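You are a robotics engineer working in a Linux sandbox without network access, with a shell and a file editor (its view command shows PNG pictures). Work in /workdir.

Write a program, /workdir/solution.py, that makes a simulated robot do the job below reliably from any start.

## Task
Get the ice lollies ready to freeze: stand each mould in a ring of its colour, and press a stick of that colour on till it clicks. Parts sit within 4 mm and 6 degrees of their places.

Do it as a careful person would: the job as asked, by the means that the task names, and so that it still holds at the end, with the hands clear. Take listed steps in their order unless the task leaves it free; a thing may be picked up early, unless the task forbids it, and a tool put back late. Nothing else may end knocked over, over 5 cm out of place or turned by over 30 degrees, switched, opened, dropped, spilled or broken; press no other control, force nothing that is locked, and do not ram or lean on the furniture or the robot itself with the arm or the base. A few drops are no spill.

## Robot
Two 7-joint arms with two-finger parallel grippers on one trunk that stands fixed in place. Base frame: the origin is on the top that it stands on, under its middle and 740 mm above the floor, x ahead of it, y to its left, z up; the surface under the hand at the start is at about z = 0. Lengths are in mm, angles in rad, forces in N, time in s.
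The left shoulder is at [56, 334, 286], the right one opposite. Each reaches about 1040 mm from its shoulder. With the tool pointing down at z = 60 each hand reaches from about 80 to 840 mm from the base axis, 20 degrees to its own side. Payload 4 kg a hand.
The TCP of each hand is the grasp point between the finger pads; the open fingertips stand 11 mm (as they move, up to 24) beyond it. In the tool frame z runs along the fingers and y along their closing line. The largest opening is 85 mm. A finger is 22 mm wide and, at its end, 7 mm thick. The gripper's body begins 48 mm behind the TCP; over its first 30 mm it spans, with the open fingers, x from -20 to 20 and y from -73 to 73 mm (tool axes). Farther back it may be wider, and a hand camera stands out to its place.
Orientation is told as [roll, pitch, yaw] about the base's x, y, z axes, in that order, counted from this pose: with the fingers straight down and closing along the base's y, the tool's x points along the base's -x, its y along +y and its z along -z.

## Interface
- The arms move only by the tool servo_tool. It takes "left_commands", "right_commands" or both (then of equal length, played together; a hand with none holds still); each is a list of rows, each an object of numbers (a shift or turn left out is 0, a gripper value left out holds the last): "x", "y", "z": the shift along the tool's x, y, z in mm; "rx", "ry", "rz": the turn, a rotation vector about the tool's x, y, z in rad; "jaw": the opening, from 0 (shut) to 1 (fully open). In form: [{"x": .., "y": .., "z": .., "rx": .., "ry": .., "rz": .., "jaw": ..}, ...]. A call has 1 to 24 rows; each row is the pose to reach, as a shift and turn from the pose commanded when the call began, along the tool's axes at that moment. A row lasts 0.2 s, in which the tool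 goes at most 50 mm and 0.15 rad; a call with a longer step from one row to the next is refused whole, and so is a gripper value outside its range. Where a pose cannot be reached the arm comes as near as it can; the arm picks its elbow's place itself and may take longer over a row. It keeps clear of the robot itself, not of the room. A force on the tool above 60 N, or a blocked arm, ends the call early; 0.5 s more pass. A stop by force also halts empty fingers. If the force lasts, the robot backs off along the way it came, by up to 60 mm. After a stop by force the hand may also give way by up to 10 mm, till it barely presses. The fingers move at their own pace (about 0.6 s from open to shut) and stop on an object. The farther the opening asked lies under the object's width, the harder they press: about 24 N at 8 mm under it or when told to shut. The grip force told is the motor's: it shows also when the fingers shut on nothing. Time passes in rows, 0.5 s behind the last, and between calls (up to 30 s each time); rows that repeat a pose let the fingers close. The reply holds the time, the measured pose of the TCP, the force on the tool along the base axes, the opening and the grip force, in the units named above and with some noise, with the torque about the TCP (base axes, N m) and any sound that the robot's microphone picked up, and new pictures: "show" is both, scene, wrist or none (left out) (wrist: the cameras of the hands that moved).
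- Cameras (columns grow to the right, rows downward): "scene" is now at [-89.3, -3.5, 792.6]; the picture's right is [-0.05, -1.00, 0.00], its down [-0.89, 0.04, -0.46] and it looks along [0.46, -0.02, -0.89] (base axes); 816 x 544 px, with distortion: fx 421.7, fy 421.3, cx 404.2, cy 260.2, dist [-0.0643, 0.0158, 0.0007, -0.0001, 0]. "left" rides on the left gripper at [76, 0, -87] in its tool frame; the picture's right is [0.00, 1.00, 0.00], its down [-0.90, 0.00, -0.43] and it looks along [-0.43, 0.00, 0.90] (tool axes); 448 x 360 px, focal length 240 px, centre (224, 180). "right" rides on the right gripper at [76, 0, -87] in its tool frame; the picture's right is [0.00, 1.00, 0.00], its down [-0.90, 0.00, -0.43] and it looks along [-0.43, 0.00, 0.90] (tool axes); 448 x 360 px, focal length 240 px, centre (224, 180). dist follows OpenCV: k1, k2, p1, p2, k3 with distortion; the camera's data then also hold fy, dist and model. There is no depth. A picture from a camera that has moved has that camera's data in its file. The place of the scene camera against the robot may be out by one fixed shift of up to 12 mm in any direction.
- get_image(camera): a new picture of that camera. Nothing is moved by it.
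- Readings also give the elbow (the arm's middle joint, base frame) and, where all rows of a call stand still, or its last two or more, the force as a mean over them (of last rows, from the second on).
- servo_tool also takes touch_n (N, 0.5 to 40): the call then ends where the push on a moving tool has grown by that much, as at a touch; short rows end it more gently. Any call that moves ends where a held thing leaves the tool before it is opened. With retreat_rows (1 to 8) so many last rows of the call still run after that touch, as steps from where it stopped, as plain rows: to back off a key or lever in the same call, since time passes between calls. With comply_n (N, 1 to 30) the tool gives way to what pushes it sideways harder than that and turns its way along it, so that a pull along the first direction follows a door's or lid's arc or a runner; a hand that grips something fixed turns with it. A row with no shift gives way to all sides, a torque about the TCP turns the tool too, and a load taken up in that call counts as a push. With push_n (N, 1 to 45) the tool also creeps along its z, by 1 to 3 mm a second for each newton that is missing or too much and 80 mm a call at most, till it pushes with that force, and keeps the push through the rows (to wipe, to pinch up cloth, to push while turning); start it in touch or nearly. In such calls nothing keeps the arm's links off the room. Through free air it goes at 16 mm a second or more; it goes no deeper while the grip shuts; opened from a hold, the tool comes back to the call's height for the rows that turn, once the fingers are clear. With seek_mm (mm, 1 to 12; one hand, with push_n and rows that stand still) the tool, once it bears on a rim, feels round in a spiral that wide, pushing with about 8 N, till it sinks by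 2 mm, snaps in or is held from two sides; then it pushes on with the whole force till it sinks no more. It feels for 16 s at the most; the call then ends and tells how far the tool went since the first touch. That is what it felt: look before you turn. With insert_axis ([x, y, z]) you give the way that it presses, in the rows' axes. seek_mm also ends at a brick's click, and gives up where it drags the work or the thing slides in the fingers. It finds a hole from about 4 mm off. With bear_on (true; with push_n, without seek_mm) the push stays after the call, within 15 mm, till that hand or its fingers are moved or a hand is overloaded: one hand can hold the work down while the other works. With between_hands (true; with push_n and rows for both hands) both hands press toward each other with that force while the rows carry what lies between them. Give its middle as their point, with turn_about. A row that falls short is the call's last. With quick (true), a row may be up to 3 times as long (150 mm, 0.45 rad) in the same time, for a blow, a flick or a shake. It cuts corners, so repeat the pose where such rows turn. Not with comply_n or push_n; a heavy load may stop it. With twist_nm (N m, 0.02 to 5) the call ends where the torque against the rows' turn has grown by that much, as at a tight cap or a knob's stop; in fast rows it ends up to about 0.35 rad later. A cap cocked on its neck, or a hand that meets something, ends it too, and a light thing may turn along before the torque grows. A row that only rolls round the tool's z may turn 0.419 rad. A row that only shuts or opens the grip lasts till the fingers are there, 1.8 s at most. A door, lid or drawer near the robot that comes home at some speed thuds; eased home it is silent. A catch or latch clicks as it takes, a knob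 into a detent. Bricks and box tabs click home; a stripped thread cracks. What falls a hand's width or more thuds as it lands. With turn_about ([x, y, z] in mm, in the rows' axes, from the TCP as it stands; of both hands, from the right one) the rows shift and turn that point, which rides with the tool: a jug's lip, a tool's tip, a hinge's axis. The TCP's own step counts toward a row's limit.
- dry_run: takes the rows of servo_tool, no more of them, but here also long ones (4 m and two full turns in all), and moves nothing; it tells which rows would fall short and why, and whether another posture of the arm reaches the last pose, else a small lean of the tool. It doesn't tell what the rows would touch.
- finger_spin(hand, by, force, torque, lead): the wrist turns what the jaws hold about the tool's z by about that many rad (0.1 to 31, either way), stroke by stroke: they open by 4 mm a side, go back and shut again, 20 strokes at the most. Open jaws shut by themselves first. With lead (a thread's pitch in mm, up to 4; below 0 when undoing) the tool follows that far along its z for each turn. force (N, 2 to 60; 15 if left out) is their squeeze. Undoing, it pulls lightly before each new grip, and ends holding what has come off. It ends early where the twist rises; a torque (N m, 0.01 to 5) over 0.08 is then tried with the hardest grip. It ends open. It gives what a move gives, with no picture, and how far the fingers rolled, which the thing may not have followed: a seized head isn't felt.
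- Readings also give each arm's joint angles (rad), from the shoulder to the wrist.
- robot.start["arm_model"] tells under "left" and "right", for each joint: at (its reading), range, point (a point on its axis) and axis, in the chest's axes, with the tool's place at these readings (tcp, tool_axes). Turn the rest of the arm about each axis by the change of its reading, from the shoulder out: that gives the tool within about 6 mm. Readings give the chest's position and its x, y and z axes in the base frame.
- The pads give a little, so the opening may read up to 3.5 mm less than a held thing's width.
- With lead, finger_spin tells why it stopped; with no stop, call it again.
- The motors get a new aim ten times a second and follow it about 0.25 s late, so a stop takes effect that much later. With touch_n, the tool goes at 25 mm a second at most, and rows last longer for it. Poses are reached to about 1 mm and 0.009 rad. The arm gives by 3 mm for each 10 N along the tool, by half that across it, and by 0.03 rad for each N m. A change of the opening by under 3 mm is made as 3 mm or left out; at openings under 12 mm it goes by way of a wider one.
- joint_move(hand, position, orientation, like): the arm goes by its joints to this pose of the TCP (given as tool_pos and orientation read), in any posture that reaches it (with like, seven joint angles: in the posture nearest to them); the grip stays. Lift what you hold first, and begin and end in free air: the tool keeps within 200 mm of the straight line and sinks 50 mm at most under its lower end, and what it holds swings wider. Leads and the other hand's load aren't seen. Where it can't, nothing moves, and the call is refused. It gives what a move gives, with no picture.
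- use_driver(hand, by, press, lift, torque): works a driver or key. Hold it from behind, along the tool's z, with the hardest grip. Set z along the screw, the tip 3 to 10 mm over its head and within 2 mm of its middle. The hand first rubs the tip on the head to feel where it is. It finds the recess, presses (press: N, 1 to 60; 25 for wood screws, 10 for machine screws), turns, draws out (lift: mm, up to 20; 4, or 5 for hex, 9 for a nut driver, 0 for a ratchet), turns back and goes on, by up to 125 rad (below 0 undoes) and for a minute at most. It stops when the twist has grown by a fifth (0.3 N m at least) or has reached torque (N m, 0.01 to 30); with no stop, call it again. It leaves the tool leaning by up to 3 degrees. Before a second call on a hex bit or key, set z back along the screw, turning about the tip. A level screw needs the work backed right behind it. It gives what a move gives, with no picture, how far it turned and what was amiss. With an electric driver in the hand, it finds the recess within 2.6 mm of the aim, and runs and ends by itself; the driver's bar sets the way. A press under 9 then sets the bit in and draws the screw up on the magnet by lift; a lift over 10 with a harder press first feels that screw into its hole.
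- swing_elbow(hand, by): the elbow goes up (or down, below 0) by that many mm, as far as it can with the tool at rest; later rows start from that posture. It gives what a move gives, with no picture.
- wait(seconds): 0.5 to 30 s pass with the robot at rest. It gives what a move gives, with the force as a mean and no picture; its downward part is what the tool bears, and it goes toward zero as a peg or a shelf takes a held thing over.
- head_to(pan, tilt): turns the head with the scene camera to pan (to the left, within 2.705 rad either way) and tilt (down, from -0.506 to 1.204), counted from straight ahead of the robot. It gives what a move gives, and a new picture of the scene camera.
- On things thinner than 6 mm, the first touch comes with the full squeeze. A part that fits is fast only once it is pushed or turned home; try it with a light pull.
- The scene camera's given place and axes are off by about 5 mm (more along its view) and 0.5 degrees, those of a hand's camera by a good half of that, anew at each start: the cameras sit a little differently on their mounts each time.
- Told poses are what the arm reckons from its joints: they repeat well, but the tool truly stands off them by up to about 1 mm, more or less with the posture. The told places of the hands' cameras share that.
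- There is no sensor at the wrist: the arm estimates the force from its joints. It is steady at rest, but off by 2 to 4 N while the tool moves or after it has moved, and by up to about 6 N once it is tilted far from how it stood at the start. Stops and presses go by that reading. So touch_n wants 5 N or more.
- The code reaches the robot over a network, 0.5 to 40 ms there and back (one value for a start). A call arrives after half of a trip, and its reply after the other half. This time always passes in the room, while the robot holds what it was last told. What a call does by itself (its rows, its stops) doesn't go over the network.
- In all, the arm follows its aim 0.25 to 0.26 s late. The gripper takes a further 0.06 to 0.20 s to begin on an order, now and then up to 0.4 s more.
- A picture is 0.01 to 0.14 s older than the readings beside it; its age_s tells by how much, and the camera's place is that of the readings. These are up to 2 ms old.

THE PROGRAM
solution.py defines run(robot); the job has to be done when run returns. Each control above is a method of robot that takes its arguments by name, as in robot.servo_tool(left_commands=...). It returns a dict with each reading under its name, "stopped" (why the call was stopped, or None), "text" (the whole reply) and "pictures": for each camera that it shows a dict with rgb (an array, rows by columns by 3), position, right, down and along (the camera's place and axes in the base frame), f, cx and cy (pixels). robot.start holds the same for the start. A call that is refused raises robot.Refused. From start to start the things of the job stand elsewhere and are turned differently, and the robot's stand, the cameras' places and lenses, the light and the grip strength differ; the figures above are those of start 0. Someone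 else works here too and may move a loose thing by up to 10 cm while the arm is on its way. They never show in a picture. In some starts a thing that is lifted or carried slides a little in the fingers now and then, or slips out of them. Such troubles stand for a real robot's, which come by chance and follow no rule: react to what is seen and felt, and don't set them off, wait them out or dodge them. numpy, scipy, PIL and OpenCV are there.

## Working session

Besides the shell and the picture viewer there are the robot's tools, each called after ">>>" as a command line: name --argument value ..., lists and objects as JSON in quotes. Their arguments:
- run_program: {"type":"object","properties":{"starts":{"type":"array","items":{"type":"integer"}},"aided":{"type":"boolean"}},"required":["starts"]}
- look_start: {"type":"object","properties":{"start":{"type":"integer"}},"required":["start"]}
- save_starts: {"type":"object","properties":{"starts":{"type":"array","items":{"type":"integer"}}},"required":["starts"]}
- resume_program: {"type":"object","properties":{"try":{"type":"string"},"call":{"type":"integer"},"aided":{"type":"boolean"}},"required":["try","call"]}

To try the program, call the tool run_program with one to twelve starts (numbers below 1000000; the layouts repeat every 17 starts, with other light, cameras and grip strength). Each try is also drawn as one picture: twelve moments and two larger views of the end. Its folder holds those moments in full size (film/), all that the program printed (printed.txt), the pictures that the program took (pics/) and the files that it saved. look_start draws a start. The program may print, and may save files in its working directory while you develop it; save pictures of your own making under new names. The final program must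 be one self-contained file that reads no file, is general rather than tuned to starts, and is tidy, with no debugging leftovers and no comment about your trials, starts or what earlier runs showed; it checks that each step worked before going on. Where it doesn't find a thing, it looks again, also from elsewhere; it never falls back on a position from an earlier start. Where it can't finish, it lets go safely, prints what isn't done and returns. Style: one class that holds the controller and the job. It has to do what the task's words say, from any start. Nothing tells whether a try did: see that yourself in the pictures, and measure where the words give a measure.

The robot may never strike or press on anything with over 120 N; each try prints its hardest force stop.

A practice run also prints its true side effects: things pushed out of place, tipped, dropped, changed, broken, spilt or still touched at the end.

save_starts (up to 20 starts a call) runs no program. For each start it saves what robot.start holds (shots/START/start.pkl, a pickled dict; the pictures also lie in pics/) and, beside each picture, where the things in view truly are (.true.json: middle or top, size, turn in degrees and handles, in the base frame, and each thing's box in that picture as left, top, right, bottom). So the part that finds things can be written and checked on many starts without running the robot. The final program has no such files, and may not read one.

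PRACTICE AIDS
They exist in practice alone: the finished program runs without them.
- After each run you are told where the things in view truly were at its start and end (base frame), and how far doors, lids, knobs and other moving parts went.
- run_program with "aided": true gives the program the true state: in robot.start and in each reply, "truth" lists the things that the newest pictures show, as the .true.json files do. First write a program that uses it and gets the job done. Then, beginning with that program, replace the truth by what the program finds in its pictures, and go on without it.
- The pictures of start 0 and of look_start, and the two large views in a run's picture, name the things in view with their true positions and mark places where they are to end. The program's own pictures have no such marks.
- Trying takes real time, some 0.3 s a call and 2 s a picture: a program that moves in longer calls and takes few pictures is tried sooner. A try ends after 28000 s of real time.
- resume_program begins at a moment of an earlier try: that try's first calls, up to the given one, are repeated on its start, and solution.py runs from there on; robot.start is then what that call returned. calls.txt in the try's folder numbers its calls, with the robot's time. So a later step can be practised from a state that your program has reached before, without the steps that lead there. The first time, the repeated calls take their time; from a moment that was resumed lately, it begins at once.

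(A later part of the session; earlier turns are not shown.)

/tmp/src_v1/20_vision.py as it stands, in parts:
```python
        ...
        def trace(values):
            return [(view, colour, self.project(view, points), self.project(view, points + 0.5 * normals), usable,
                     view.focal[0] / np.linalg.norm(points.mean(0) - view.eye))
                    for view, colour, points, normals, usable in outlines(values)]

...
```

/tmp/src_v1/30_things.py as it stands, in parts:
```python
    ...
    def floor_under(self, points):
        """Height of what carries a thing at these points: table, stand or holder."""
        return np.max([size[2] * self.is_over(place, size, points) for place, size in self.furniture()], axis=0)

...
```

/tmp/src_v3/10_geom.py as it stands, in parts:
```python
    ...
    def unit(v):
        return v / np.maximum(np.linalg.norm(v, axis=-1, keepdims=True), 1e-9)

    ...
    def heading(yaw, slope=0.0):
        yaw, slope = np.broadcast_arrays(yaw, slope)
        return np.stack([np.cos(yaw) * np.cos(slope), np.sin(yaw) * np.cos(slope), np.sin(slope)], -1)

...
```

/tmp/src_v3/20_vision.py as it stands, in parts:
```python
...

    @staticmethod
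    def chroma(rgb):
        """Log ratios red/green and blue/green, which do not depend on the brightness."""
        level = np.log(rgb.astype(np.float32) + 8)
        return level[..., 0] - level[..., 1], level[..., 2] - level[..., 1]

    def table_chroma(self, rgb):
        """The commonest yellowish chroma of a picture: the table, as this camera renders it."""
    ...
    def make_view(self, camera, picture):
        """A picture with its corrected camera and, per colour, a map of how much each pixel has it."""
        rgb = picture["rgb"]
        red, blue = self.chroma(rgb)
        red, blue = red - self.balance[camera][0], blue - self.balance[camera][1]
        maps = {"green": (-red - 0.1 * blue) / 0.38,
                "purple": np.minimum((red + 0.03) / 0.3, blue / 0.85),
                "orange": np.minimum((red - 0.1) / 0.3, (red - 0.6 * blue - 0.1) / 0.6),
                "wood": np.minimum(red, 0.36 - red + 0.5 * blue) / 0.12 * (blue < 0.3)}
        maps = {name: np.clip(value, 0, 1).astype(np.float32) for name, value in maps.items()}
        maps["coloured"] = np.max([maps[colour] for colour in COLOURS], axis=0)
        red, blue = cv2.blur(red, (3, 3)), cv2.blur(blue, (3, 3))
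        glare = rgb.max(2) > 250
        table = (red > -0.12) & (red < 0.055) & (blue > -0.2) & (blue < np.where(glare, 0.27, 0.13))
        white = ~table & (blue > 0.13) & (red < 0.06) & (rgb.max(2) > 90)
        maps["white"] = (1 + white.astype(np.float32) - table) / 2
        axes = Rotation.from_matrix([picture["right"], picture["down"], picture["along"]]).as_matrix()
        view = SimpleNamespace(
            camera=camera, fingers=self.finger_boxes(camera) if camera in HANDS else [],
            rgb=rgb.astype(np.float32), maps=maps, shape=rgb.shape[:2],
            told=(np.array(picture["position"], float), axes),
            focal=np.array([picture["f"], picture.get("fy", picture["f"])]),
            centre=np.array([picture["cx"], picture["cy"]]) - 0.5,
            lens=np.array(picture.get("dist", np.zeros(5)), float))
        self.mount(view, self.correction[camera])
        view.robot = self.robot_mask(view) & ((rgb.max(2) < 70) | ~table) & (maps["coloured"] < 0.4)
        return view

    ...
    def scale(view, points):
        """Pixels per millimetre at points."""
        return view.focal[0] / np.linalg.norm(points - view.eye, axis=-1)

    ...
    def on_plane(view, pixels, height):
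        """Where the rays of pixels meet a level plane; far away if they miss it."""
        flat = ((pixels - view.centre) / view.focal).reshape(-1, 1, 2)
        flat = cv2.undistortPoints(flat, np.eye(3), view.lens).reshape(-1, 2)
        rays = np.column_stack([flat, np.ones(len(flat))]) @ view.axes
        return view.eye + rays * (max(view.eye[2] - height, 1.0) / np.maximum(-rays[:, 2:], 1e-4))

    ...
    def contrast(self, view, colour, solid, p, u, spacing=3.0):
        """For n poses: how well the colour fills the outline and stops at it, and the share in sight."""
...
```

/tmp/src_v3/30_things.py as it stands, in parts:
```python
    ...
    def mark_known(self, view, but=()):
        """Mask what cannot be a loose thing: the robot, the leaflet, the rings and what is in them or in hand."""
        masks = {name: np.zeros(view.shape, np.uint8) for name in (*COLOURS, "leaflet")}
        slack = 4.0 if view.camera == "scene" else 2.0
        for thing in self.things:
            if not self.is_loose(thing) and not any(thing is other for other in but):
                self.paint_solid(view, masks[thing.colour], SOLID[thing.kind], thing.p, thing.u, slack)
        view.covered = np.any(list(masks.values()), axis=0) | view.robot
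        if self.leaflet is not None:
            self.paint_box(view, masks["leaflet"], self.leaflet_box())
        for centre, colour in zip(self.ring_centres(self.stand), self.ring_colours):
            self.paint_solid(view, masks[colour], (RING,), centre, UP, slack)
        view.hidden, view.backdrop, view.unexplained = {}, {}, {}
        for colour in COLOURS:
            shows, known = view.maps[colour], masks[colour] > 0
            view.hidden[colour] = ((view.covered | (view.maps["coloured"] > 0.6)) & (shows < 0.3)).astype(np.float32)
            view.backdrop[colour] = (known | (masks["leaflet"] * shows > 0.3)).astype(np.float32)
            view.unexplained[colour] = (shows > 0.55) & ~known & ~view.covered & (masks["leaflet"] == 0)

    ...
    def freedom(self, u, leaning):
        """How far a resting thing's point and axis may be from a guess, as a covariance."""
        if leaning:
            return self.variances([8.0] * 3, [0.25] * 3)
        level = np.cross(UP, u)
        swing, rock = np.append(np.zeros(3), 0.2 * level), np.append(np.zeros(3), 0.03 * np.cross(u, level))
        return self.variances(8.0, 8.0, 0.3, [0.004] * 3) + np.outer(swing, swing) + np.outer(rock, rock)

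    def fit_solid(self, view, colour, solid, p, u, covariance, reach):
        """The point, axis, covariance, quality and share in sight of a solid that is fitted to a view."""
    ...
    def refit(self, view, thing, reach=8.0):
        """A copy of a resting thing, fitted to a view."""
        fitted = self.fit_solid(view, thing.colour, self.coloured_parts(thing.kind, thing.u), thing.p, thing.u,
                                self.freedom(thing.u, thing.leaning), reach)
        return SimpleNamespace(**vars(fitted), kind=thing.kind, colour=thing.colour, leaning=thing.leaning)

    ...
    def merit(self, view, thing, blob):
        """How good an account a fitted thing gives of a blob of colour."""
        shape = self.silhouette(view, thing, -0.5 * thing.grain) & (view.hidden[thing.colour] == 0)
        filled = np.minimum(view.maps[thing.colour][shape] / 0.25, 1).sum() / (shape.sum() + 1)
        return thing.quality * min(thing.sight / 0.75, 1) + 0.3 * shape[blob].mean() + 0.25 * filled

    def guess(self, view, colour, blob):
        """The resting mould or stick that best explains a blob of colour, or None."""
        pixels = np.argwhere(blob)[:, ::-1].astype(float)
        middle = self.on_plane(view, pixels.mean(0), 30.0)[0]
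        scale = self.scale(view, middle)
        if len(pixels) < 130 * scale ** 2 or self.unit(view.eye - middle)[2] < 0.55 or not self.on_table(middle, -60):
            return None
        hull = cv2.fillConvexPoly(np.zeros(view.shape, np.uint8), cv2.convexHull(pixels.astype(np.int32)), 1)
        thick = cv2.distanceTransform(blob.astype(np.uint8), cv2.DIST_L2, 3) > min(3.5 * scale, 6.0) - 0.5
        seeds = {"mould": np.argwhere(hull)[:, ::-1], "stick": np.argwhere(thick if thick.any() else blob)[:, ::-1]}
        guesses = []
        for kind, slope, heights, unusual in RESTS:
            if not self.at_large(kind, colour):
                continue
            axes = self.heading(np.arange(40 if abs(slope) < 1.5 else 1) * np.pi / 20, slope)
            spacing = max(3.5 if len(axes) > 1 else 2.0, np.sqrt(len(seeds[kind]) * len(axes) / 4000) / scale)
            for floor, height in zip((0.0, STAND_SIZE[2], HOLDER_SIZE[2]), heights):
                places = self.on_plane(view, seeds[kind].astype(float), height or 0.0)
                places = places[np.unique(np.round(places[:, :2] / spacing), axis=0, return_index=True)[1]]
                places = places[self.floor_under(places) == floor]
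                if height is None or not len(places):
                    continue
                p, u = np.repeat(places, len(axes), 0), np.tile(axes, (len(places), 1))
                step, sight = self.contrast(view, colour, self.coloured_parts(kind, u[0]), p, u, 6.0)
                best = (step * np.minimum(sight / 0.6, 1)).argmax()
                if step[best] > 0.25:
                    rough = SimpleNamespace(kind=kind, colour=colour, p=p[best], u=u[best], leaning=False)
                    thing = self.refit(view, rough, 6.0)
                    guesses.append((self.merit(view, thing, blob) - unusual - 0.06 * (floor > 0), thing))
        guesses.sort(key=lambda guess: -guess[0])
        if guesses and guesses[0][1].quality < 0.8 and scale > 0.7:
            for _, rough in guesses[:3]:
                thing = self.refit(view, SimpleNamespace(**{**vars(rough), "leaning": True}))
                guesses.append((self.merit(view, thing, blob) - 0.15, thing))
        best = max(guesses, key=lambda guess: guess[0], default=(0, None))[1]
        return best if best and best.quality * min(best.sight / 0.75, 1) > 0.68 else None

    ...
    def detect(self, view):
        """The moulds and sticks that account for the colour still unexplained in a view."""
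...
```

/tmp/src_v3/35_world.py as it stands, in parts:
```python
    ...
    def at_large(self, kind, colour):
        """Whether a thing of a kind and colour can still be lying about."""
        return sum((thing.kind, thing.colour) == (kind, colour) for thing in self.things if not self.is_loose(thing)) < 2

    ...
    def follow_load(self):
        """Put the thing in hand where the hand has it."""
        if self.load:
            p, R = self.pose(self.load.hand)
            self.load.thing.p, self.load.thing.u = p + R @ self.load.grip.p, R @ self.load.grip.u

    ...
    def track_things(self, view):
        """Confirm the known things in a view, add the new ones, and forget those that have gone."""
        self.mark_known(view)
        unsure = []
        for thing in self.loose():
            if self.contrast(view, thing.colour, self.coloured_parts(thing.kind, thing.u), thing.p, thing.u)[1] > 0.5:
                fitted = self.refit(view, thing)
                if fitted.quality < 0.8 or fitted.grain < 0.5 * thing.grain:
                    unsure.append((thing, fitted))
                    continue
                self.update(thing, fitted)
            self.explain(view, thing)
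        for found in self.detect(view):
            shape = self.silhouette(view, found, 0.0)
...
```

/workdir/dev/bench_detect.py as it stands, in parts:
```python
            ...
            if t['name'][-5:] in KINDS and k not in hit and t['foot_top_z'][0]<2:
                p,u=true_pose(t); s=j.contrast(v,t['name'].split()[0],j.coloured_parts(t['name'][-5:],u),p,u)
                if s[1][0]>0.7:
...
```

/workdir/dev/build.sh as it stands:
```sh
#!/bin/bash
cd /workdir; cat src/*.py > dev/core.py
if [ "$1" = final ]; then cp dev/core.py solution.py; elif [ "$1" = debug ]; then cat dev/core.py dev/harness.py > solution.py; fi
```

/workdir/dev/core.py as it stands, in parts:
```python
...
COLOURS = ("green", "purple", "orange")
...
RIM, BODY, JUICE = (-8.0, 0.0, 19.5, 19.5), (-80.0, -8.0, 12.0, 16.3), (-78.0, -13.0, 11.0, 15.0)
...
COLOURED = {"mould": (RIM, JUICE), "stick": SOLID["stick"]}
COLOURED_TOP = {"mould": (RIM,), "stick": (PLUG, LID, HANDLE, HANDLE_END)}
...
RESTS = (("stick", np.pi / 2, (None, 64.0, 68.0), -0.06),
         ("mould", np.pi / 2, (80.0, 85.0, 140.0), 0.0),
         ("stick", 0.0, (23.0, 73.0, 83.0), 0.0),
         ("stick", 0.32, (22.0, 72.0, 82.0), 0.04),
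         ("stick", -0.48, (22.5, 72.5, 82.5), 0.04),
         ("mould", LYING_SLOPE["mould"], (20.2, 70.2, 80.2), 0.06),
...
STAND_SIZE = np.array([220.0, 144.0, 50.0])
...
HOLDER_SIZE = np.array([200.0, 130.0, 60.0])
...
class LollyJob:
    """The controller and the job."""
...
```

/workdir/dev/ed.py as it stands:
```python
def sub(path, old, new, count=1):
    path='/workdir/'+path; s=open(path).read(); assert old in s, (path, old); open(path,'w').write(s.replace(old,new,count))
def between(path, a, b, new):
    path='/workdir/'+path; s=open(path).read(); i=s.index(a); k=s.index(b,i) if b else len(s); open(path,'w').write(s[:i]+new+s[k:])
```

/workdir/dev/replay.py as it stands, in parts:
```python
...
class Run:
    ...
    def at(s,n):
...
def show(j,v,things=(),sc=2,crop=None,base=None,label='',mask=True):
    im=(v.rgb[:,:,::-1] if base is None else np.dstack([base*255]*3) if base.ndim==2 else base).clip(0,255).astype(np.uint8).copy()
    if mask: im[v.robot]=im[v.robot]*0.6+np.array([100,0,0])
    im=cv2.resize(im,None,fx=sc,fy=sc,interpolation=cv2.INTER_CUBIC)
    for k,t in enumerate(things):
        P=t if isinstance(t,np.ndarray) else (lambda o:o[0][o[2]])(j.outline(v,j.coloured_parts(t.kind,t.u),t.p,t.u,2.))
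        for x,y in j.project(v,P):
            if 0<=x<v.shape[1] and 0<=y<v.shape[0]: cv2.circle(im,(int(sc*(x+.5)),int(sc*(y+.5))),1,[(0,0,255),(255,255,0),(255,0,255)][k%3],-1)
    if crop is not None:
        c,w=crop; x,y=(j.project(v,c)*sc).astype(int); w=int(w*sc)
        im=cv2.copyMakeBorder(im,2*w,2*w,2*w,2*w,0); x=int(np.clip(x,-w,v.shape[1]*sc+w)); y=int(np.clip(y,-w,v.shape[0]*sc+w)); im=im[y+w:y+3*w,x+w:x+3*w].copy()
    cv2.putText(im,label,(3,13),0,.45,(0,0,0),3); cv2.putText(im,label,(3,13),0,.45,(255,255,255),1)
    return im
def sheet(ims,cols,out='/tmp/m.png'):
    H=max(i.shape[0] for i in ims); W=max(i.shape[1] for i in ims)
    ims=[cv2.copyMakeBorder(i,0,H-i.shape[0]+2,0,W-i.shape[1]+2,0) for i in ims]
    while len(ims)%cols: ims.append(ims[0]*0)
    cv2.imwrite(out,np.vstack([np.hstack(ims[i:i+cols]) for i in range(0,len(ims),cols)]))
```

```bash
cd /workdir && cat > /tmp/e.py <<'EOF'
import sys; sys.path.insert(0,'/workdir/dev')
from ed import *
sub('src/20_vision.py','''                "wood": np.minimum(red, 0.36''','''                "pale green": (-red - 0.4 * blue - 0.03) / 0.17,
                "pale purple": np.minimum((red + 0.03) / 0.2, (blue - 0.1) / 0.4),
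                "pale orange": np.minimum((red - 0.03) / 0.14, (red - blue - 0.13) / 0.17),
                "wood": np.minimum(red, 0.36''')
sub('src/30_things.py','''            view.unexplained[colour] = (shows''','''            view.hidden["pale " + colour], view.backdrop["pale " + colour] = view.hidden[colour], view.backdrop[colour]
            view.unexplained[colour] = (shows''')
sub('src/30_things.py','''    @staticmethod
    def coloured_parts(kind, u):
        return (COLOURED_TOP if u[2] > 0.95 else COLOURED)[kind]
''','''    @staticmethod
    def appearance(kind, colour, u):
        """The colour map in which a thing with axis u shows best, and its parts that show there."""
        if u[2] > 0.95:
            return colour, COLOURED_TOP[kind]
        return ("pale " if kind == "mould" else "") + colour, COLOURED[kind]
''')
sub('src/30_things.py','''self.fit_solid(view, thing.colour, self.coloured_parts(thing.kind, thing.u), thing.p, thing.u,''','''self.fit_solid(view, *self.appearance(thing.kind, thing.colour, thing.u), thing.p, thing.u,''')
sub('src/30_things.py','''        filled = np.minimum(view.maps[thing.colour][shape] / 0.25, 1).sum() / (shape.sum() + 1)''','''        filled = np.minimum(view.maps["pale " + thing.colour][shape] / 0.5, 1).sum() / (shape.sum() + 1)''')
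sub('src/30_things.py','''self.contrast(view, colour, self.coloured_parts(kind, u[0]), p, u, 6.0)''','''self.contrast(view, *self.appearance(kind, colour, u[0]), p, u, 6.0)''')
sub('src/35_world.py','''self.contrast(view, thing.colour, self.coloured_parts(thing.kind, thing.u), thing.p, thing.u)[1]''','''self.contrast(view, *self.appearance(thing.kind, thing.colour, thing.u), thing.p, thing.u)[1]''')
for f in ('dev/replay.py','dev/bench_detect.py'):
    s=open(f).read()
    s=s.replace("j.coloured_parts(t.kind,t.u)","j.appearance(t.kind,'',t.u)[1]").replace("j.coloured_parts(t['name'][-5:],u)","j.appearance(t['name'][-5:],'',u)[1]")
    open(f,'w').write(s)
EOF
cp dev/core.py /tmp/core_old.py; python3 /tmp/e.py; dev/build.sh; cat > dev/bench_lying.py <<'EOF'
import sys; sys.path.insert(0,'dev')
from replay import *
import collections
cases=pickle.load(open('/tmp/lying2.pkl','rb')); runs={}; S=collections.defaultdict(list); ims=[]
for d,n,c,col,p,u in cases[::int(sys.argv[1])]:
    if d not in runs: runs={d:Run(d)}
    j,v,T=runs[d].at(n); j.follow_load(); j.mark_known(v)
    th=SimpleNamespace(kind='mould',colour=col,p=p,u=u,leaning=False); f=j.refit(v,th)
    F=[x for x in j.detect(v) if x.colour==col and np.linalg.norm(x.p-p)<40]
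    ok=any(x.kind=='mould' and np.linalg.norm(x.p-p)<8 and x.u@u>.97 for x in F)
    S[col,c=='scene'].append((f.quality,np.linalg.norm(f.p-40*f.u-p+40*u),ok,len(F)-ok,any(x.leaning for x in F)))
    if not ok or f.quality<.8:
        sc=j.scale(v,p); w=62*sc
        ims.append(np.hstack([show(j,v,[f]+F,sc=105/w,crop=(p-40*u,w),label='%s#%d q%.2f s%.2f %s'%(d[-2:],n,f.quality,f.sight,ok)),show(j,v,[],sc=105/w,crop=(p-40*u,w),base=v.maps['pale '+col],mask=False)]))
np.set_printoptions(precision=2,suppress=True,linewidth=200)
for k,a in sorted(S.items()): a=np.array(a,float); print(k,len(a),'q',np.percentile(a[:,0],[0,10,50,90]),'err',np.percentile(a[:,1],[50,90,100]),'found %.2f wrong %d lean %d'%(a[:,2].mean(),a[:,3].sum(),a[:,4].sum()))
print(len(ims)); sheet(ims[::max(1,len(ims)//15)][:15],3)
EOF
time python3 dev/bench_lying.py 1
```

```text
('green', False) 32 q [0.69 0.73 0.82 0.85] err [1.57 2.51 5.1 ] found 0.81 wrong 9 lean 0
('green', True) 44 q [0.73 0.76 0.79 0.81] err [1.87 2.31 2.96] found 1.00 wrong 8 lean 0
('orange', False) 22 q [0.46 0.53 0.84 0.89] err [1.6  2.59 4.23] found 0.68 wrong 1 lean 1
('orange', True) 19 q [0.84 0.85 0.9  0.92] err [2.13 2.4  3.32] found 0.53 wrong 0 lean 0
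('purple', False) 8 q [0.62 0.7  0.9  0.95] err [1.74 3.78 4.33] found 0.62 wrong 0 lean 0
('purple', True) 5 q [0.84 0.84 0.85 0.9 ] err [3.53 3.58 3.58] found 0.60 wrong 0 lean 0
70
real	5m16.694s
user	5m10.891s
sys	0m8.301s
```

View /tmp/m.png

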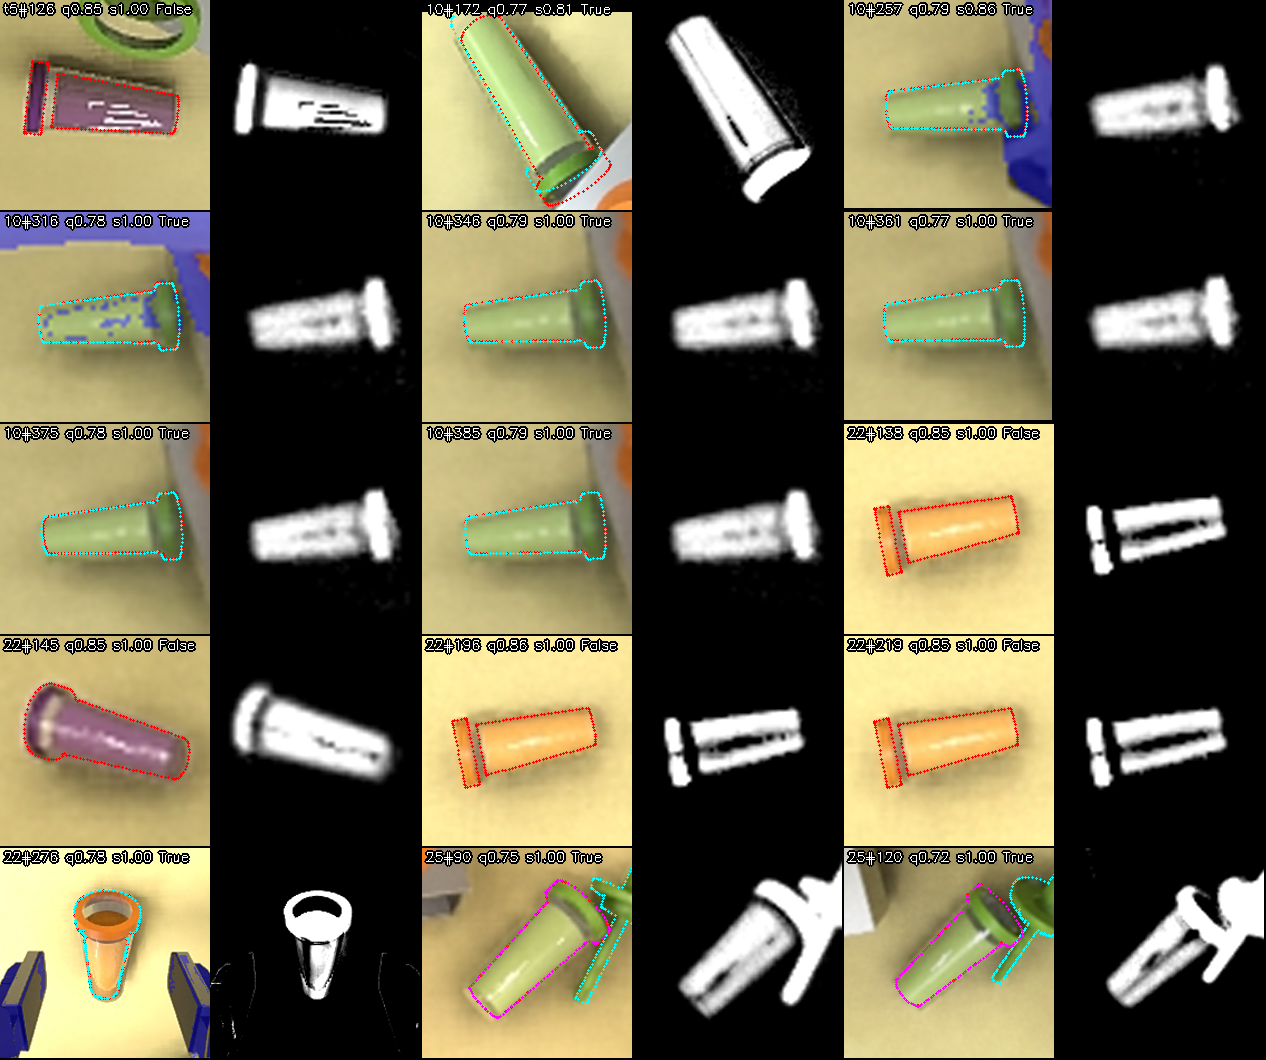

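```bash
cd /workdir && cat > /tmp/e.py <<'EOF'
import sys; sys.path.insert(0,'/workdir/dev')
from ed import *
sub('src/30_things.py','''            view.unexplained[colour] = (shows > 0.55) & ~known & ~view.covered & (masks["leaflet"] == 0)''',
'''            view.unexplained[colour] = (((shows > 0.55) | (view.maps["pale " + colour] > 0.8))
                                        & ~known & ~view.covered & (masks["leaflet"] == 0))''')
between('src/30_things.py','''        hull = cv2.fillConvexPoly(np.zeros(view.shape''','''                step, sight = self.contrast(view, *self.appearance''',
'''        hull = cv2.fillConvexPoly(np.zeros(view.shape, np.uint8), cv2.convexHull(pixels.astype(np.int32)), 1)

        def core(mask, depth):
            depths = cv2.distanceTransform(mask.astype(np.uint8), cv2.DIST_L2, 3)
            return np.argwhere(depths > min(depth, 0.7 * depths.max()))[:, ::-1].astype(float)

        guesses = []
        for kind, slope, heights, unusual in RESTS:
            if not self.at_large(kind, colour):
                continue
            axes = self.heading(np.arange(40 if abs(slope) < 1.5 else 1) * np.pi / 20, slope)
            if kind == "stick":
                station, seeds = 0.0, core(blob, min(3.5 * scale, 6.0) - 0.5)
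            else:
                station, seeds = (-40.0, core(hull, 9 * scale)) if len(axes) > 1 else (0.0, core(hull, 0.0))
            spacing = max(3.5 if len(axes) > 1 else 2.0, np.sqrt(len(seeds) * len(axes) / 4000) / scale)
            for floor, height in zip((0.0, STAND_SIZE[2], HOLDER_SIZE[2]), heights):
                places = self.on_plane(view, seeds, (height or 0.0) + station * axes[0, 2])
                places = places[np.unique(np.round(places[:, :2] / spacing), axis=0, return_index=True)[1]]
                places = places[self.floor_under(places) == floor]
                if height is None or not len(places):
                    continue
                u = np.tile(axes, (len(places), 1))
                p = np.repeat(places, len(axes), 0) - station * u
''')
EOF
cat dev/ed.py; python3 /tmp/e.py; dev/build.sh; sed -n 62,100p src/30_things.py
```

```text
def sub(path, old, new, count=1):
    path='/workdir/'+path; s=open(path).read(); assert old in s, (path, old); open(path,'w').write(s.replace(old,new,count))
def between(path, a, b, new):
    path='/workdir/'+path; s=open(path).read(); i=s.index(a); k=s.index(b,i) if b else len(s); open(path,'w').write(s[:i]+new+s[k:])
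    def silhouette(self, view, thing, margin):
        mask = np.zeros(view.shape, np.uint8)
        self.paint_solid(view, mask, SOLID[thing.kind], thing.p, thing.u, margin)
        return mask > 0

    def merit(self, view, thing, blob):
        """How good an account a fitted thing gives of a blob of colour."""
        shape = self.silhouette(view, thing, -0.5 * thing.grain) & (view.hidden[thing.colour] == 0)
        filled = np.minimum(view.maps["pale " + thing.colour][shape] / 0.5, 1).sum() / (shape.sum() + 1)
        return thing.quality * min(thing.sight / 0.75, 1) + 0.3 * shape[blob].mean() + 0.25 * filled

    def guess(self, view, colour, blob):
        """The resting mould or stick that best explains a blob of colour, or None."""
        pixels = np.argwhere(blob)[:, ::-1].astype(float)
        middle = self.on_plane(view, pixels.mean(0), 30.0)[0]
        scale = self.scale(view, middle)
        if len(pixels) < 130 * scale ** 2 or self.unit(view.eye - middle)[2] < 0.55 or not self.on_table(middle, -60):
            return None
        hull = cv2.fillConvexPoly(np.zeros(view.shape, np.uint8), cv2.convexHull(pixels.astype(np.int32)), 1)

        def core(mask, depth):
            depths = cv2.distanceTransform(mask.astype(np.uint8), cv2.DIST_L2, 3)
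            return np.argwhere(depths > min(depth, 0.7 * depths.max()))[:, ::-1].astype(float)

        guesses = []
        for kind, slope, heights, unusual in RESTS:
            if not self.at_large(kind, colour):
                continue
            axes = self.heading(np.arange(40 if abs(slope) < 1.5 else 1) * np.pi / 20, slope)
            if kind == "stick":
                station, seeds = 0.0, core(blob, min(3.5 * scale, 6.0) - 0.5)
            else:
                station, seeds = (-40.0, core(hull, 9 * scale)) if len(axes) > 1 else (0.0, core(hull, 0.0))
            spacing = max(3.5 if len(axes) > 1 else 2.0, np.sqrt(len(seeds) * len(axes) / 4000) / scale)
            for floor, height in zip((0.0, STAND_SIZE[2], HOLDER_SIZE[2]), heights):
                places = self.on_plane(view, seeds, (height or 0.0) + station * axes[0, 2])
                places = places[np.unique(np.round(places[:, :2] / spacing), axis=0, return_index=True)[1]]
                places = places[self.floor_under(places) == floor]
                if height is None or not len(places):
```

```bash
cd /workdir && cat > /tmp/e.py <<'EOF'
import sys; sys.path.insert(0,'/workdir/dev')
from ed import *
between('src/30_things.py','''        found = []
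        for colour in COLOURS:
            untried''','''                    blob = (labels == label)''','''        found, bridge = [], 2 * round(3 * view.focal[0] / view.eye[2]) + 1
        for colour in COLOURS:
            untried = np.ones(view.shape, bool)
            for _ in range(3):
                pending = (view.unexplained[colour] & untried).astype(np.uint8)
                joined = cv2.morphologyEx(pending, cv2.MORPH_CLOSE, np.ones((bridge, bridge)))
                _, labels, stats, _ = cv2.connectedComponentsWithStats(joined)
                areas = stats[1:, cv2.CC_STAT_AREA]
                for label in np.argsort(-areas)[:np.count_nonzero(areas > 25)] + 1:
''')
EOF
python3 /tmp/e.py; dev/build.sh
mkdir -p /tmp/old/dev; cp dev/*.py /tmp/old/dev/; cp /tmp/core_old.py /tmp/old/dev/core.py
cat >> /tmp/old/dev/core.py <<'EOF'
LollyJob.appearance=staticmethod(lambda kind,colour,u:(colour,LollyJob.coloured_parts(kind,u)))
EOF
ln -sfn /workdir/runs /tmp/old/runs; ln -sfn /workdir/shots /tmp/old/shots
(timeout 570 python3 dev/bench_lying.py 2 > /tmp/ly.txt 2>&1; cp /tmp/m.png /tmp/ly.png) & 
timeout 570 python3 dev/bench_detect.py 12 012_start1 012_start11 012_start12 012_start13 012_start14 011_start3 011_start7 > /tmp/det_new.txt 2>&1; wait; cat /tmp/ly.txt /tmp/det_new.txt
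```

```text
('green', False) 13 q [0.72 0.73 0.78 0.84] err [1.48 2.34 2.42] found 0.85 wrong 4 lean 0
('green', True) 24 q [0.75 0.76 0.8  0.82] err [1.87 2.11 2.81] found 1.00 wrong 5 lean 0
('orange', False) 10 q [0.46 0.53 0.84 0.89] err [2.1  3.11 4.23] found 0.70 wrong 1 lean 1
('orange', True) 13 q [0.85 0.86 0.88 0.92] err [2.14 2.37 2.48] found 1.00 wrong 0 lean 0
('purple', False) 4 q [0.73 0.77 0.88 0.94] err [1.31 3.51 4.33] found 0.50 wrong 0 lean 0
('purple', True) 1 q [0.89 0.89 0.89 0.89] err [1.68 1.68 1.68] found 1.00 wrong 0 lean 0
29
012_start12 250 scene BAD purple stick [ 414. -457.   23.] [ 0.11  0.99 -0.03] q0.87 s1.00 g2.7  err 7.9 -26
011_start7 153 right MISS purple lolly stick [517.0, -484.0, 23.0] step 0.79 sight 0.86 g1.7
011_start7 153 right MISS orange lolly stick [115.0, -205.0, 23.0] step 0.69 sight 0.82 g2.1
011_start7 153 right MISS green lolly stick [136.0, -451.0, 23.0] step 0.75 sight 0.74 g2.4
011_start7 202 right MISS orange lolly stick [308.0, -336.0, 23.0] step 0.55 sight 1.00 g1.3
011_start7 202 right MISS purple lolly stick [470.0, -342.0, 23.0] step 0.81 sight 0.81 g1.3
scene stick 131 q [0.8  0.9  0.91 0.92] err [1.57 3.12 7.95] lean 0.0
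scene mould 33 q [0.9  0.91 0.92 0.93] err [1.58 2.08 2.51] lean 0.0
wrist far stick 3 q [0.87 0.88 0.89 0.9 ] err [1.56 2.34 2.54] lean 0.0
wrist near stick 4 q [0.9  0.91 0.91 0.92] err [1.17 1.83 2.07] lean 0.0
```

View /tmp/ly.png

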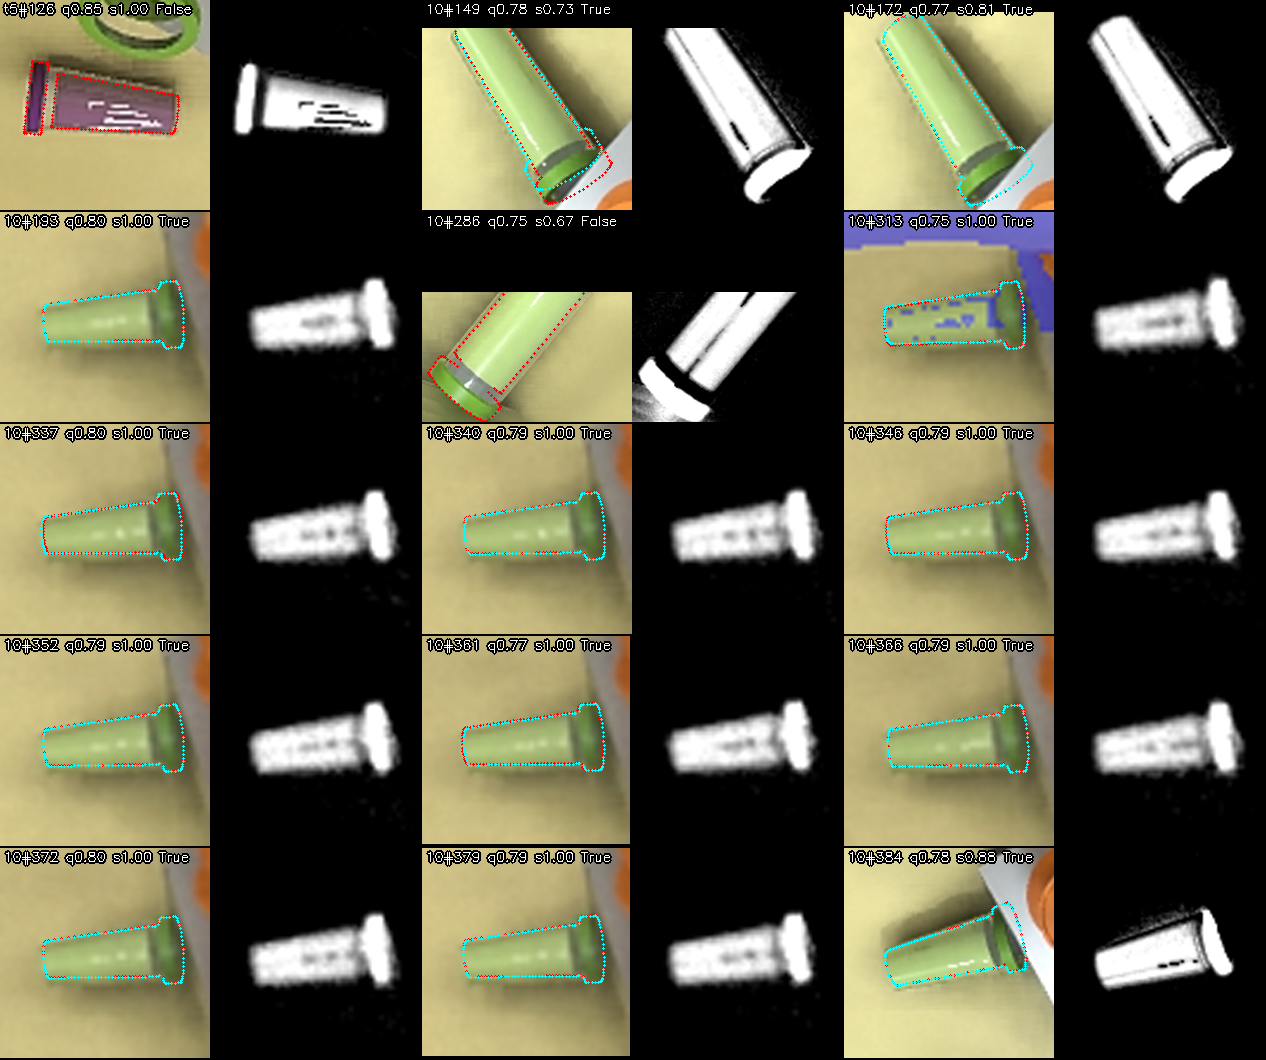

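```bash
cd /tmp/old && timeout 570 python3 dev/bench_detect.py 12 012_start1 012_start11 012_start12 012_start13 012_start14 011_start3 011_start7 2>&1 | tail -20
```

```text
012_start12 250 scene BAD purple stick [ 415. -457.   23.] [ 0.12  0.99 -0.04] q0.87 s1.00 g2.7  err 8.1 -26
011_start7 153 right MISS purple lolly stick [517.0, -484.0, 23.0] step 0.79 sight 0.86 g1.7
011_start7 153 right MISS orange lolly stick [115.0, -205.0, 23.0] step 0.69 sight 0.82 g2.1
011_start7 153 right MISS green lolly stick [136.0, -451.0, 23.0] step 0.75 sight 0.74 g2.4
011_start7 202 right MISS orange lolly stick [308.0, -336.0, 23.0] step 0.55 sight 1.00 g1.3
011_start7 202 right MISS purple lolly stick [470.0, -342.0, 23.0] step 0.81 sight 0.81 g1.3
scene stick 131 q [0.8  0.9  0.91 0.92] err [1.59 3.12 8.15] lean 0.0
scene mould 33 q [0.9  0.91 0.92 0.93] err [1.58 2.08 2.51] lean 0.0
wrist far stick 3 q [0.87 0.88 0.89 0.9 ] err [1.56 2.34 2.54] lean 0.0
wrist near stick 4 q [0.9  0.91 0.91 0.92] err [1.17 1.83 2.07] lean 0.0
```

```bash
cd /workdir && cat > /tmp/f.py <<'EOF'
import sys; sys.path.insert(0,'dev')
from replay import *
cases=pickle.load(open('/tmp/lying2.pkl','rb')); runs={}; ims=[]
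for d,n,c,col,p,u in cases:
    if c=='scene' or d[-2:]=='10' : continue
    if d not in runs: runs={d:Run(d)}
    j,v,T=runs[d].at(n); j.follow_load(); j.mark_known(v)
    for other in COLOURS:
        if other!=col: v.unexplained[other][:]=False
    un=v.unexplained[col].copy()
    th=SimpleNamespace(kind='mould',colour=col,p=p,u=u,leaning=False); f=j.refit(v,th)
    F=[x for x in j.detect(v) if x.colour==col and np.linalg.norm(x.p-p)<40]
    ok=any(x.kind=='mould' and np.linalg.norm(x.p-p)<8 and x.u@u>.97 for x in F)
    if not ok:
        print(d,n,col,'steep %.2f q %.2f sight %.2f'%(j.unit(v.eye-p)[2],f.quality,f.sight),j.at_large('mould',col),[(x.kind,x.p.round(),x.u.round(2),round(x.quality,2)) for x in F])
        sc=j.scale(v,p); w=62*sc
        ims.append(np.hstack([show(j,v,[f]+F,sc=105/w,crop=(p-40*u,w),label='%s#%d q%.2f s%.2f %s'%(d[-2:],n,f.quality,f.sight,ok)),show(j,v,[],sc=105/w,crop=(p-40*u,w),base=un*1.,mask=False)]))
sheet(ims[:15],3)
EOF
python3 /tmp/f.py
```

```text
runs/011_start5 126 purple steep 0.50 q 0.85 sight 1.00 True []
runs/013_start22 65 orange steep 0.74 q 0.64 sight 0.81 True []
runs/013_start22 135 orange steep 0.38 q 0.64 sight 0.90 True []
runs/013_start22 135 purple steep 0.34 q 0.62 sight 1.00 True []
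runs/013_start22 170 purple steep 0.14 q 0.73 sight 1.00 True []
runs/013_start22 209 orange steep 0.70 q 0.52 sight 1.00 True []
runs/013_start22 212 orange steep 0.61 q 0.53 sight 1.00 True []
runs/013_start22 217 orange steep 0.54 q 0.55 sight 1.00 True []
runs/013_start22 250 orange steep 0.33 q 0.88 sight 0.66 True []
runs/013_start25 84 green steep 0.50 q 0.72 sight 0.74 True []
runs/013_start28 144 green steep 0.40 q 0.86 sight 0.98 True []
runs/013_start28 147 orange steep 0.70 q 0.46 sight 1.00 True [('stick', array([125., 191.,   4.]), array([-0.7 , -0.55,  0.47]), np.float64(0.69))]
runs/013_start28 155 orange steep 0.33 q 0.65 sight 0.95 True []
runs/013_start28 158 green steep 0.52 q 0.84 sight 1.00 True []
```

View /tmp/m.png

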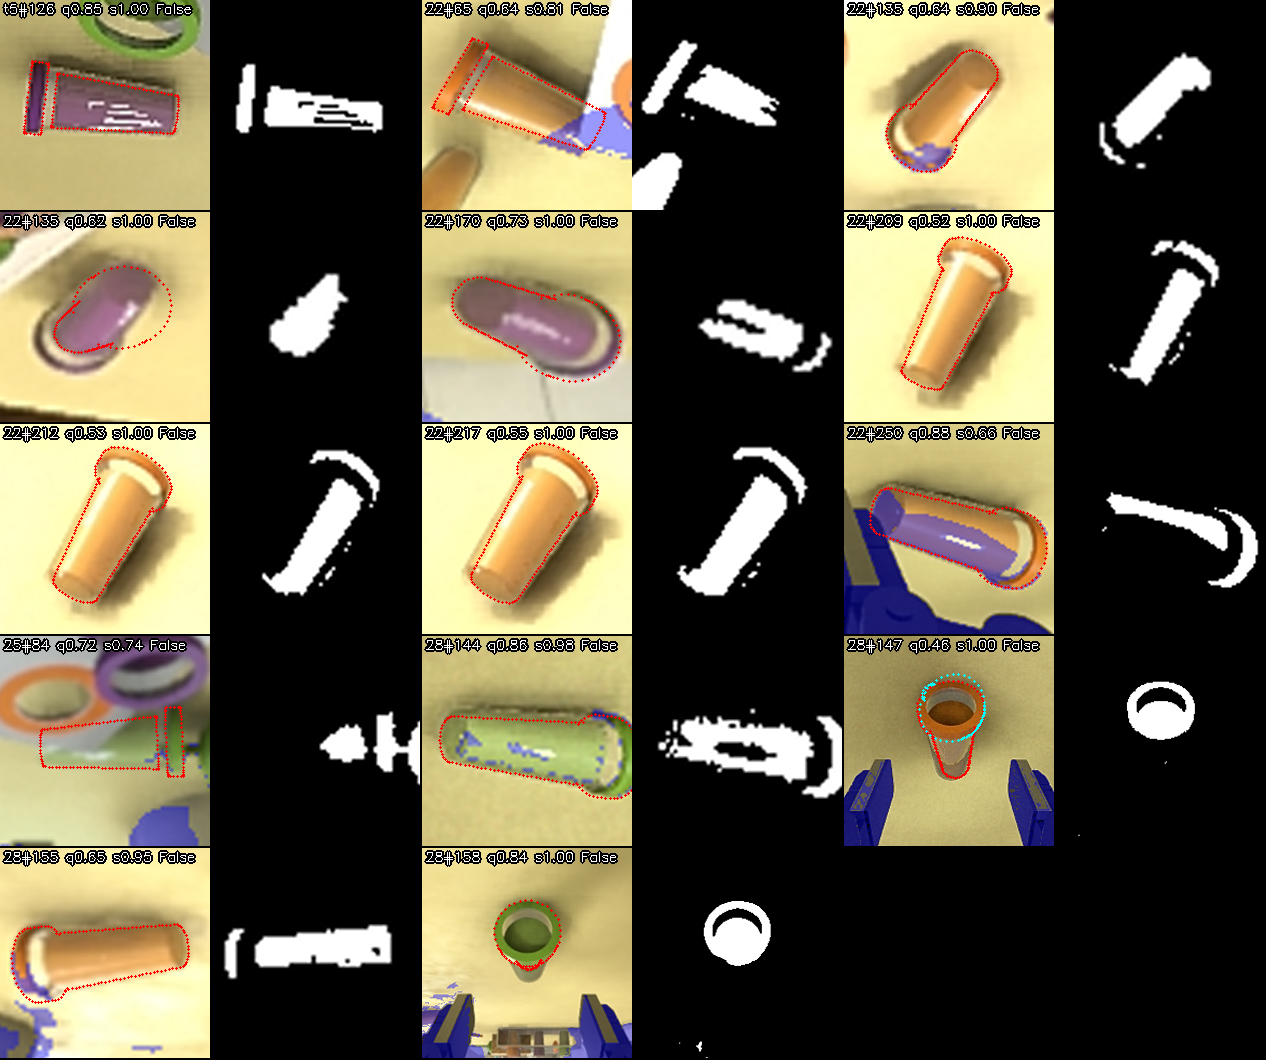

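```bash
cd /workdir && cat > /tmp/g.py <<'EOF'
import sys; sys.path.insert(0,'dev')
from replay import *
cases=pickle.load(open('/tmp/lying2.pkl','rb')); runs={}; ims=[]
for d,n,c,col,p,u in cases:
    if c=='scene': continue
    if d not in runs: runs={d:Run(d)}
    j,v,T=runs[d].at(n); j.follow_load(); j.mark_known(v)
    face=j.unit(v.eye-p)@u
    if face<.3 and not (col=='orange' and j.unit(v.eye-p)[2]>.55): continue
    a=j.fit_solid(v,'pale '+col,COLOURED['mould'],p,u,j.freedom(u,False),8.); b=j.fit_solid(v,col,(RIM,),p,u,j.freedom(u,False),8.); cc=j.fit_solid(v,col,COLOURED['mould'],p,u,j.freedom(u,False),8.)
    print(d[-2:],n,col,'face %.2f g%.1f'%(face,a.grain),*['| %s q%.2f err %.1f ang %.1f sd %.1f'%(k,x.quality,np.linalg.norm(x.p-p),np.degrees(np.arccos(min(1,x.u@u))),np.degrees(np.sqrt(np.trace(x.covariance[3:,3:])))) for k,x in (('pale',a),('rim',b),('old',cc))])
    if col=='orange' and a.quality<.8:
        red,blue=j.chroma(v.rgb); red-=j.balance[c][0]; blue-=j.balance[c][1]; sc=j.scale(v,p); w=62*sc
        ims.append(np.hstack([show(j,v,[],sc=105/w,crop=(p-40*u,w),base=b_,mask=False) for b_ in (None,np.clip(red/.3,0,1),np.clip(.5+blue,0,1),v.maps['pale orange'])]))
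sheet(ims[:6],1)
EOF
python3 /tmp/g.py
```

```text
22 57 orange face 0.51 g1.2 | pale q0.84 err 1.8 ang 1.4 sd 0.8 | rim q0.91 err 2.2 ang 2.8 sd 1.1 | old q0.64 err 1.8 ang 1.2 sd 0.9
22 59 orange face -0.10 g1.5 | pale q0.84 err 1.5 ang 2.6 sd 1.3 | rim q0.91 err 2.0 ang 4.0 sd 1.2 | old q0.64 err 1.6 ang 3.4 sd 1.3
22 65 orange face -0.03 g1.8 | pale q0.64 err 1.2 ang 1.9 sd 1.5 | rim q0.89 err 1.4 ang 1.1 sd 1.3 | old q0.53 err 1.5 ang 0.6 sd 1.3
22 73 orange face 0.53 g1.4 | pale q0.89 err 1.1 ang 3.2 sd 0.8 | rim q0.91 err 1.6 ang 2.4 sd 1.6 | old q0.71 err 1.3 ang 3.2 sd 0.8
22 96 orange face -0.13 g1.2 | pale q0.85 err 0.6 ang 3.7 sd 1.1 | rim q0.92 err 1.3 ang 5.3 sd 1.1 | old q0.77 err 0.7 ang 3.8 sd 1.1
22 99 orange face -0.24 g0.8 | pale q0.89 err 1.9 ang 1.4 sd 1.0 | rim q0.58 err 2.4 ang 1.5 sd 1.4 | old q0.79 err 2.1 ang 1.4 sd 1.0
22 128 orange face -0.65 g1.5 | pale q0.84 err 1.6 ang 2.8 sd 1.3 | rim q0.59 err 1.3 ang 5.0 sd 3.3 | old q0.62 err 1.5 ang 2.8 sd 1.4
22 135 purple face 0.95 g2.7 | pale q0.62 err 3.3 ang 0.5 sd 1.0 | rim q0.35 err 2.0 ang 17.0 sd 7.0 | old q0.59 err 2.3 ang 0.8 sd 1.1
22 209 orange face -0.51 g2.1 | pale q0.52 err 0.8 ang 1.8 sd 1.9 | rim q0.49 err 0.5 ang 2.6 sd 3.6 | old q0.42 err 1.2 ang 1.0 sd 2.0
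22 212 orange face -0.58 g1.9 | pale q0.53 err 1.0 ang 1.7 sd 1.8 | rim q0.48 err 1.0 ang 1.1 sd 3.9 | old q0.42 err 0.6 ang 1.2 sd 1.8
22 247 orange face -0.59 g1.5 | pale q0.90 err 1.2 ang 2.5 sd 1.7 | rim q0.54 err 0.6 ang 1.2 sd 2.8 | old q0.67 err 1.3 ang 0.8 sd 1.9
22 273 orange face 0.44 g1.0 | pale q0.84 err 1.1 ang 2.4 sd 1.0 | rim q0.86 err 1.5 ang 3.7 sd 1.5 | old q0.60 err 1.2 ang 2.4 sd 1.0
22 276 orange face 0.63 g0.7 | pale q0.78 err 1.2 ang 1.3 sd 0.8 | rim q0.92 err 1.5 ang 3.9 sd 1.7 | old q0.58 err 1.3 ang 1.3 sd 0.8
25 81 green face 0.42 g1.4 | pale q0.84 err 1.5 ang 1.9 sd 1.1 | rim q0.69 err 2.0 ang 2.8 sd 1.2 | old q0.59 err 2.0 ang 2.2 sd 1.1
25 89 green face 0.69 g1.8 | pale q0.69 err 3.5 ang 2.8 sd 1.2 | rim q0.51 err 2.9 ang 23.2 sd 4.7 | old q0.49 err 3.7 ang 2.7 sd 1.2
25 92 green face 0.32 g1.3 | pale q0.77 err 1.3 ang 1.4 sd 1.2 | rim q0.49 err 1.3 ang 1.5 sd 1.8 | old q0.62 err 1.4 ang 1.5 sd 1.1
25 180 green face 0.36 g1.1 | pale q0.74 err 0.5 ang 2.1 sd 1.0 | rim q0.49 err 2.8 ang 4.2 sd 2.1 | old q0.61 err 0.9 ang 2.6 sd 0.9
25 183 green face 0.50 g0.7 | pale q0.76 err 0.8 ang 1.5 sd 0.8 | rim q0.60 err 1.4 ang 1.9 sd 1.9 | old q0.56 err 1.2 ang 3.2 sd 0.7
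28 127 orange face -0.29 g1.5 | pale q0.87 err 1.1 ang 0.5 sd 1.4 | rim q0.52 err 1.0 ang 1.1 sd 1.6 | old q0.73 err 0.8 ang 0.7 sd 1.4
28 144 orange face 0.55 g1.0 | pale q0.88 err 0.8 ang 1.1 sd 0.9 | rim q0.93 err 1.2 ang 2.2 sd 1.4 | old q0.67 err 1.0 ang 0.9 sd 0.9
28 147 orange face 0.78 g0.6 | pale q0.46 err 2.0 ang 5.7 sd 1.4 | rim q0.94 err 1.9 ang 2.8 sd 2.2 | old q0.42 err 1.7 ang 2.8 sd 1.8
28 155 green face 0.65 g0.9 | pale q0.84 err 1.2 ang 2.2 sd 0.8 | rim q0.90 err 0.7 ang 1.2 sd 1.3 | old q0.65 err 1.0 ang 2.6 sd 0.8
28 158 green face 0.90 g0.6 | pale q0.84 err 1.3 ang 7.4 sd 0.7 | rim q0.89 err 0.4 ang 0.1 sd 3.2 | old q0.78 err 1.8 ang 7.1 sd 0.7
28 191 orange face 0.64 g0.9 | pale q0.81 err 1.1 ang 1.0 sd 1.0 | rim q0.94 err 1.2 ang 2.0 sd 1.2 | old q0.53 err 1.1 ang 1.2 sd 0.9
28 195 orange face 0.11 g1.1 | pale q0.89 err 1.3 ang 1.4 sd 1.2 | rim q0.88 err 1.2 ang 3.4 sd 1.2 | old q0.68 err 1.4 ang 1.6 sd 1.3
28 198 orange face 0.12 g0.7 | pale q0.80 err 1.2 ang 1.2 sd 0.8 | rim q0.73 err 1.0 ang 5.8 sd 1.1 | old q0.63 err 1.1 ang 1.1 sd 0.8
```

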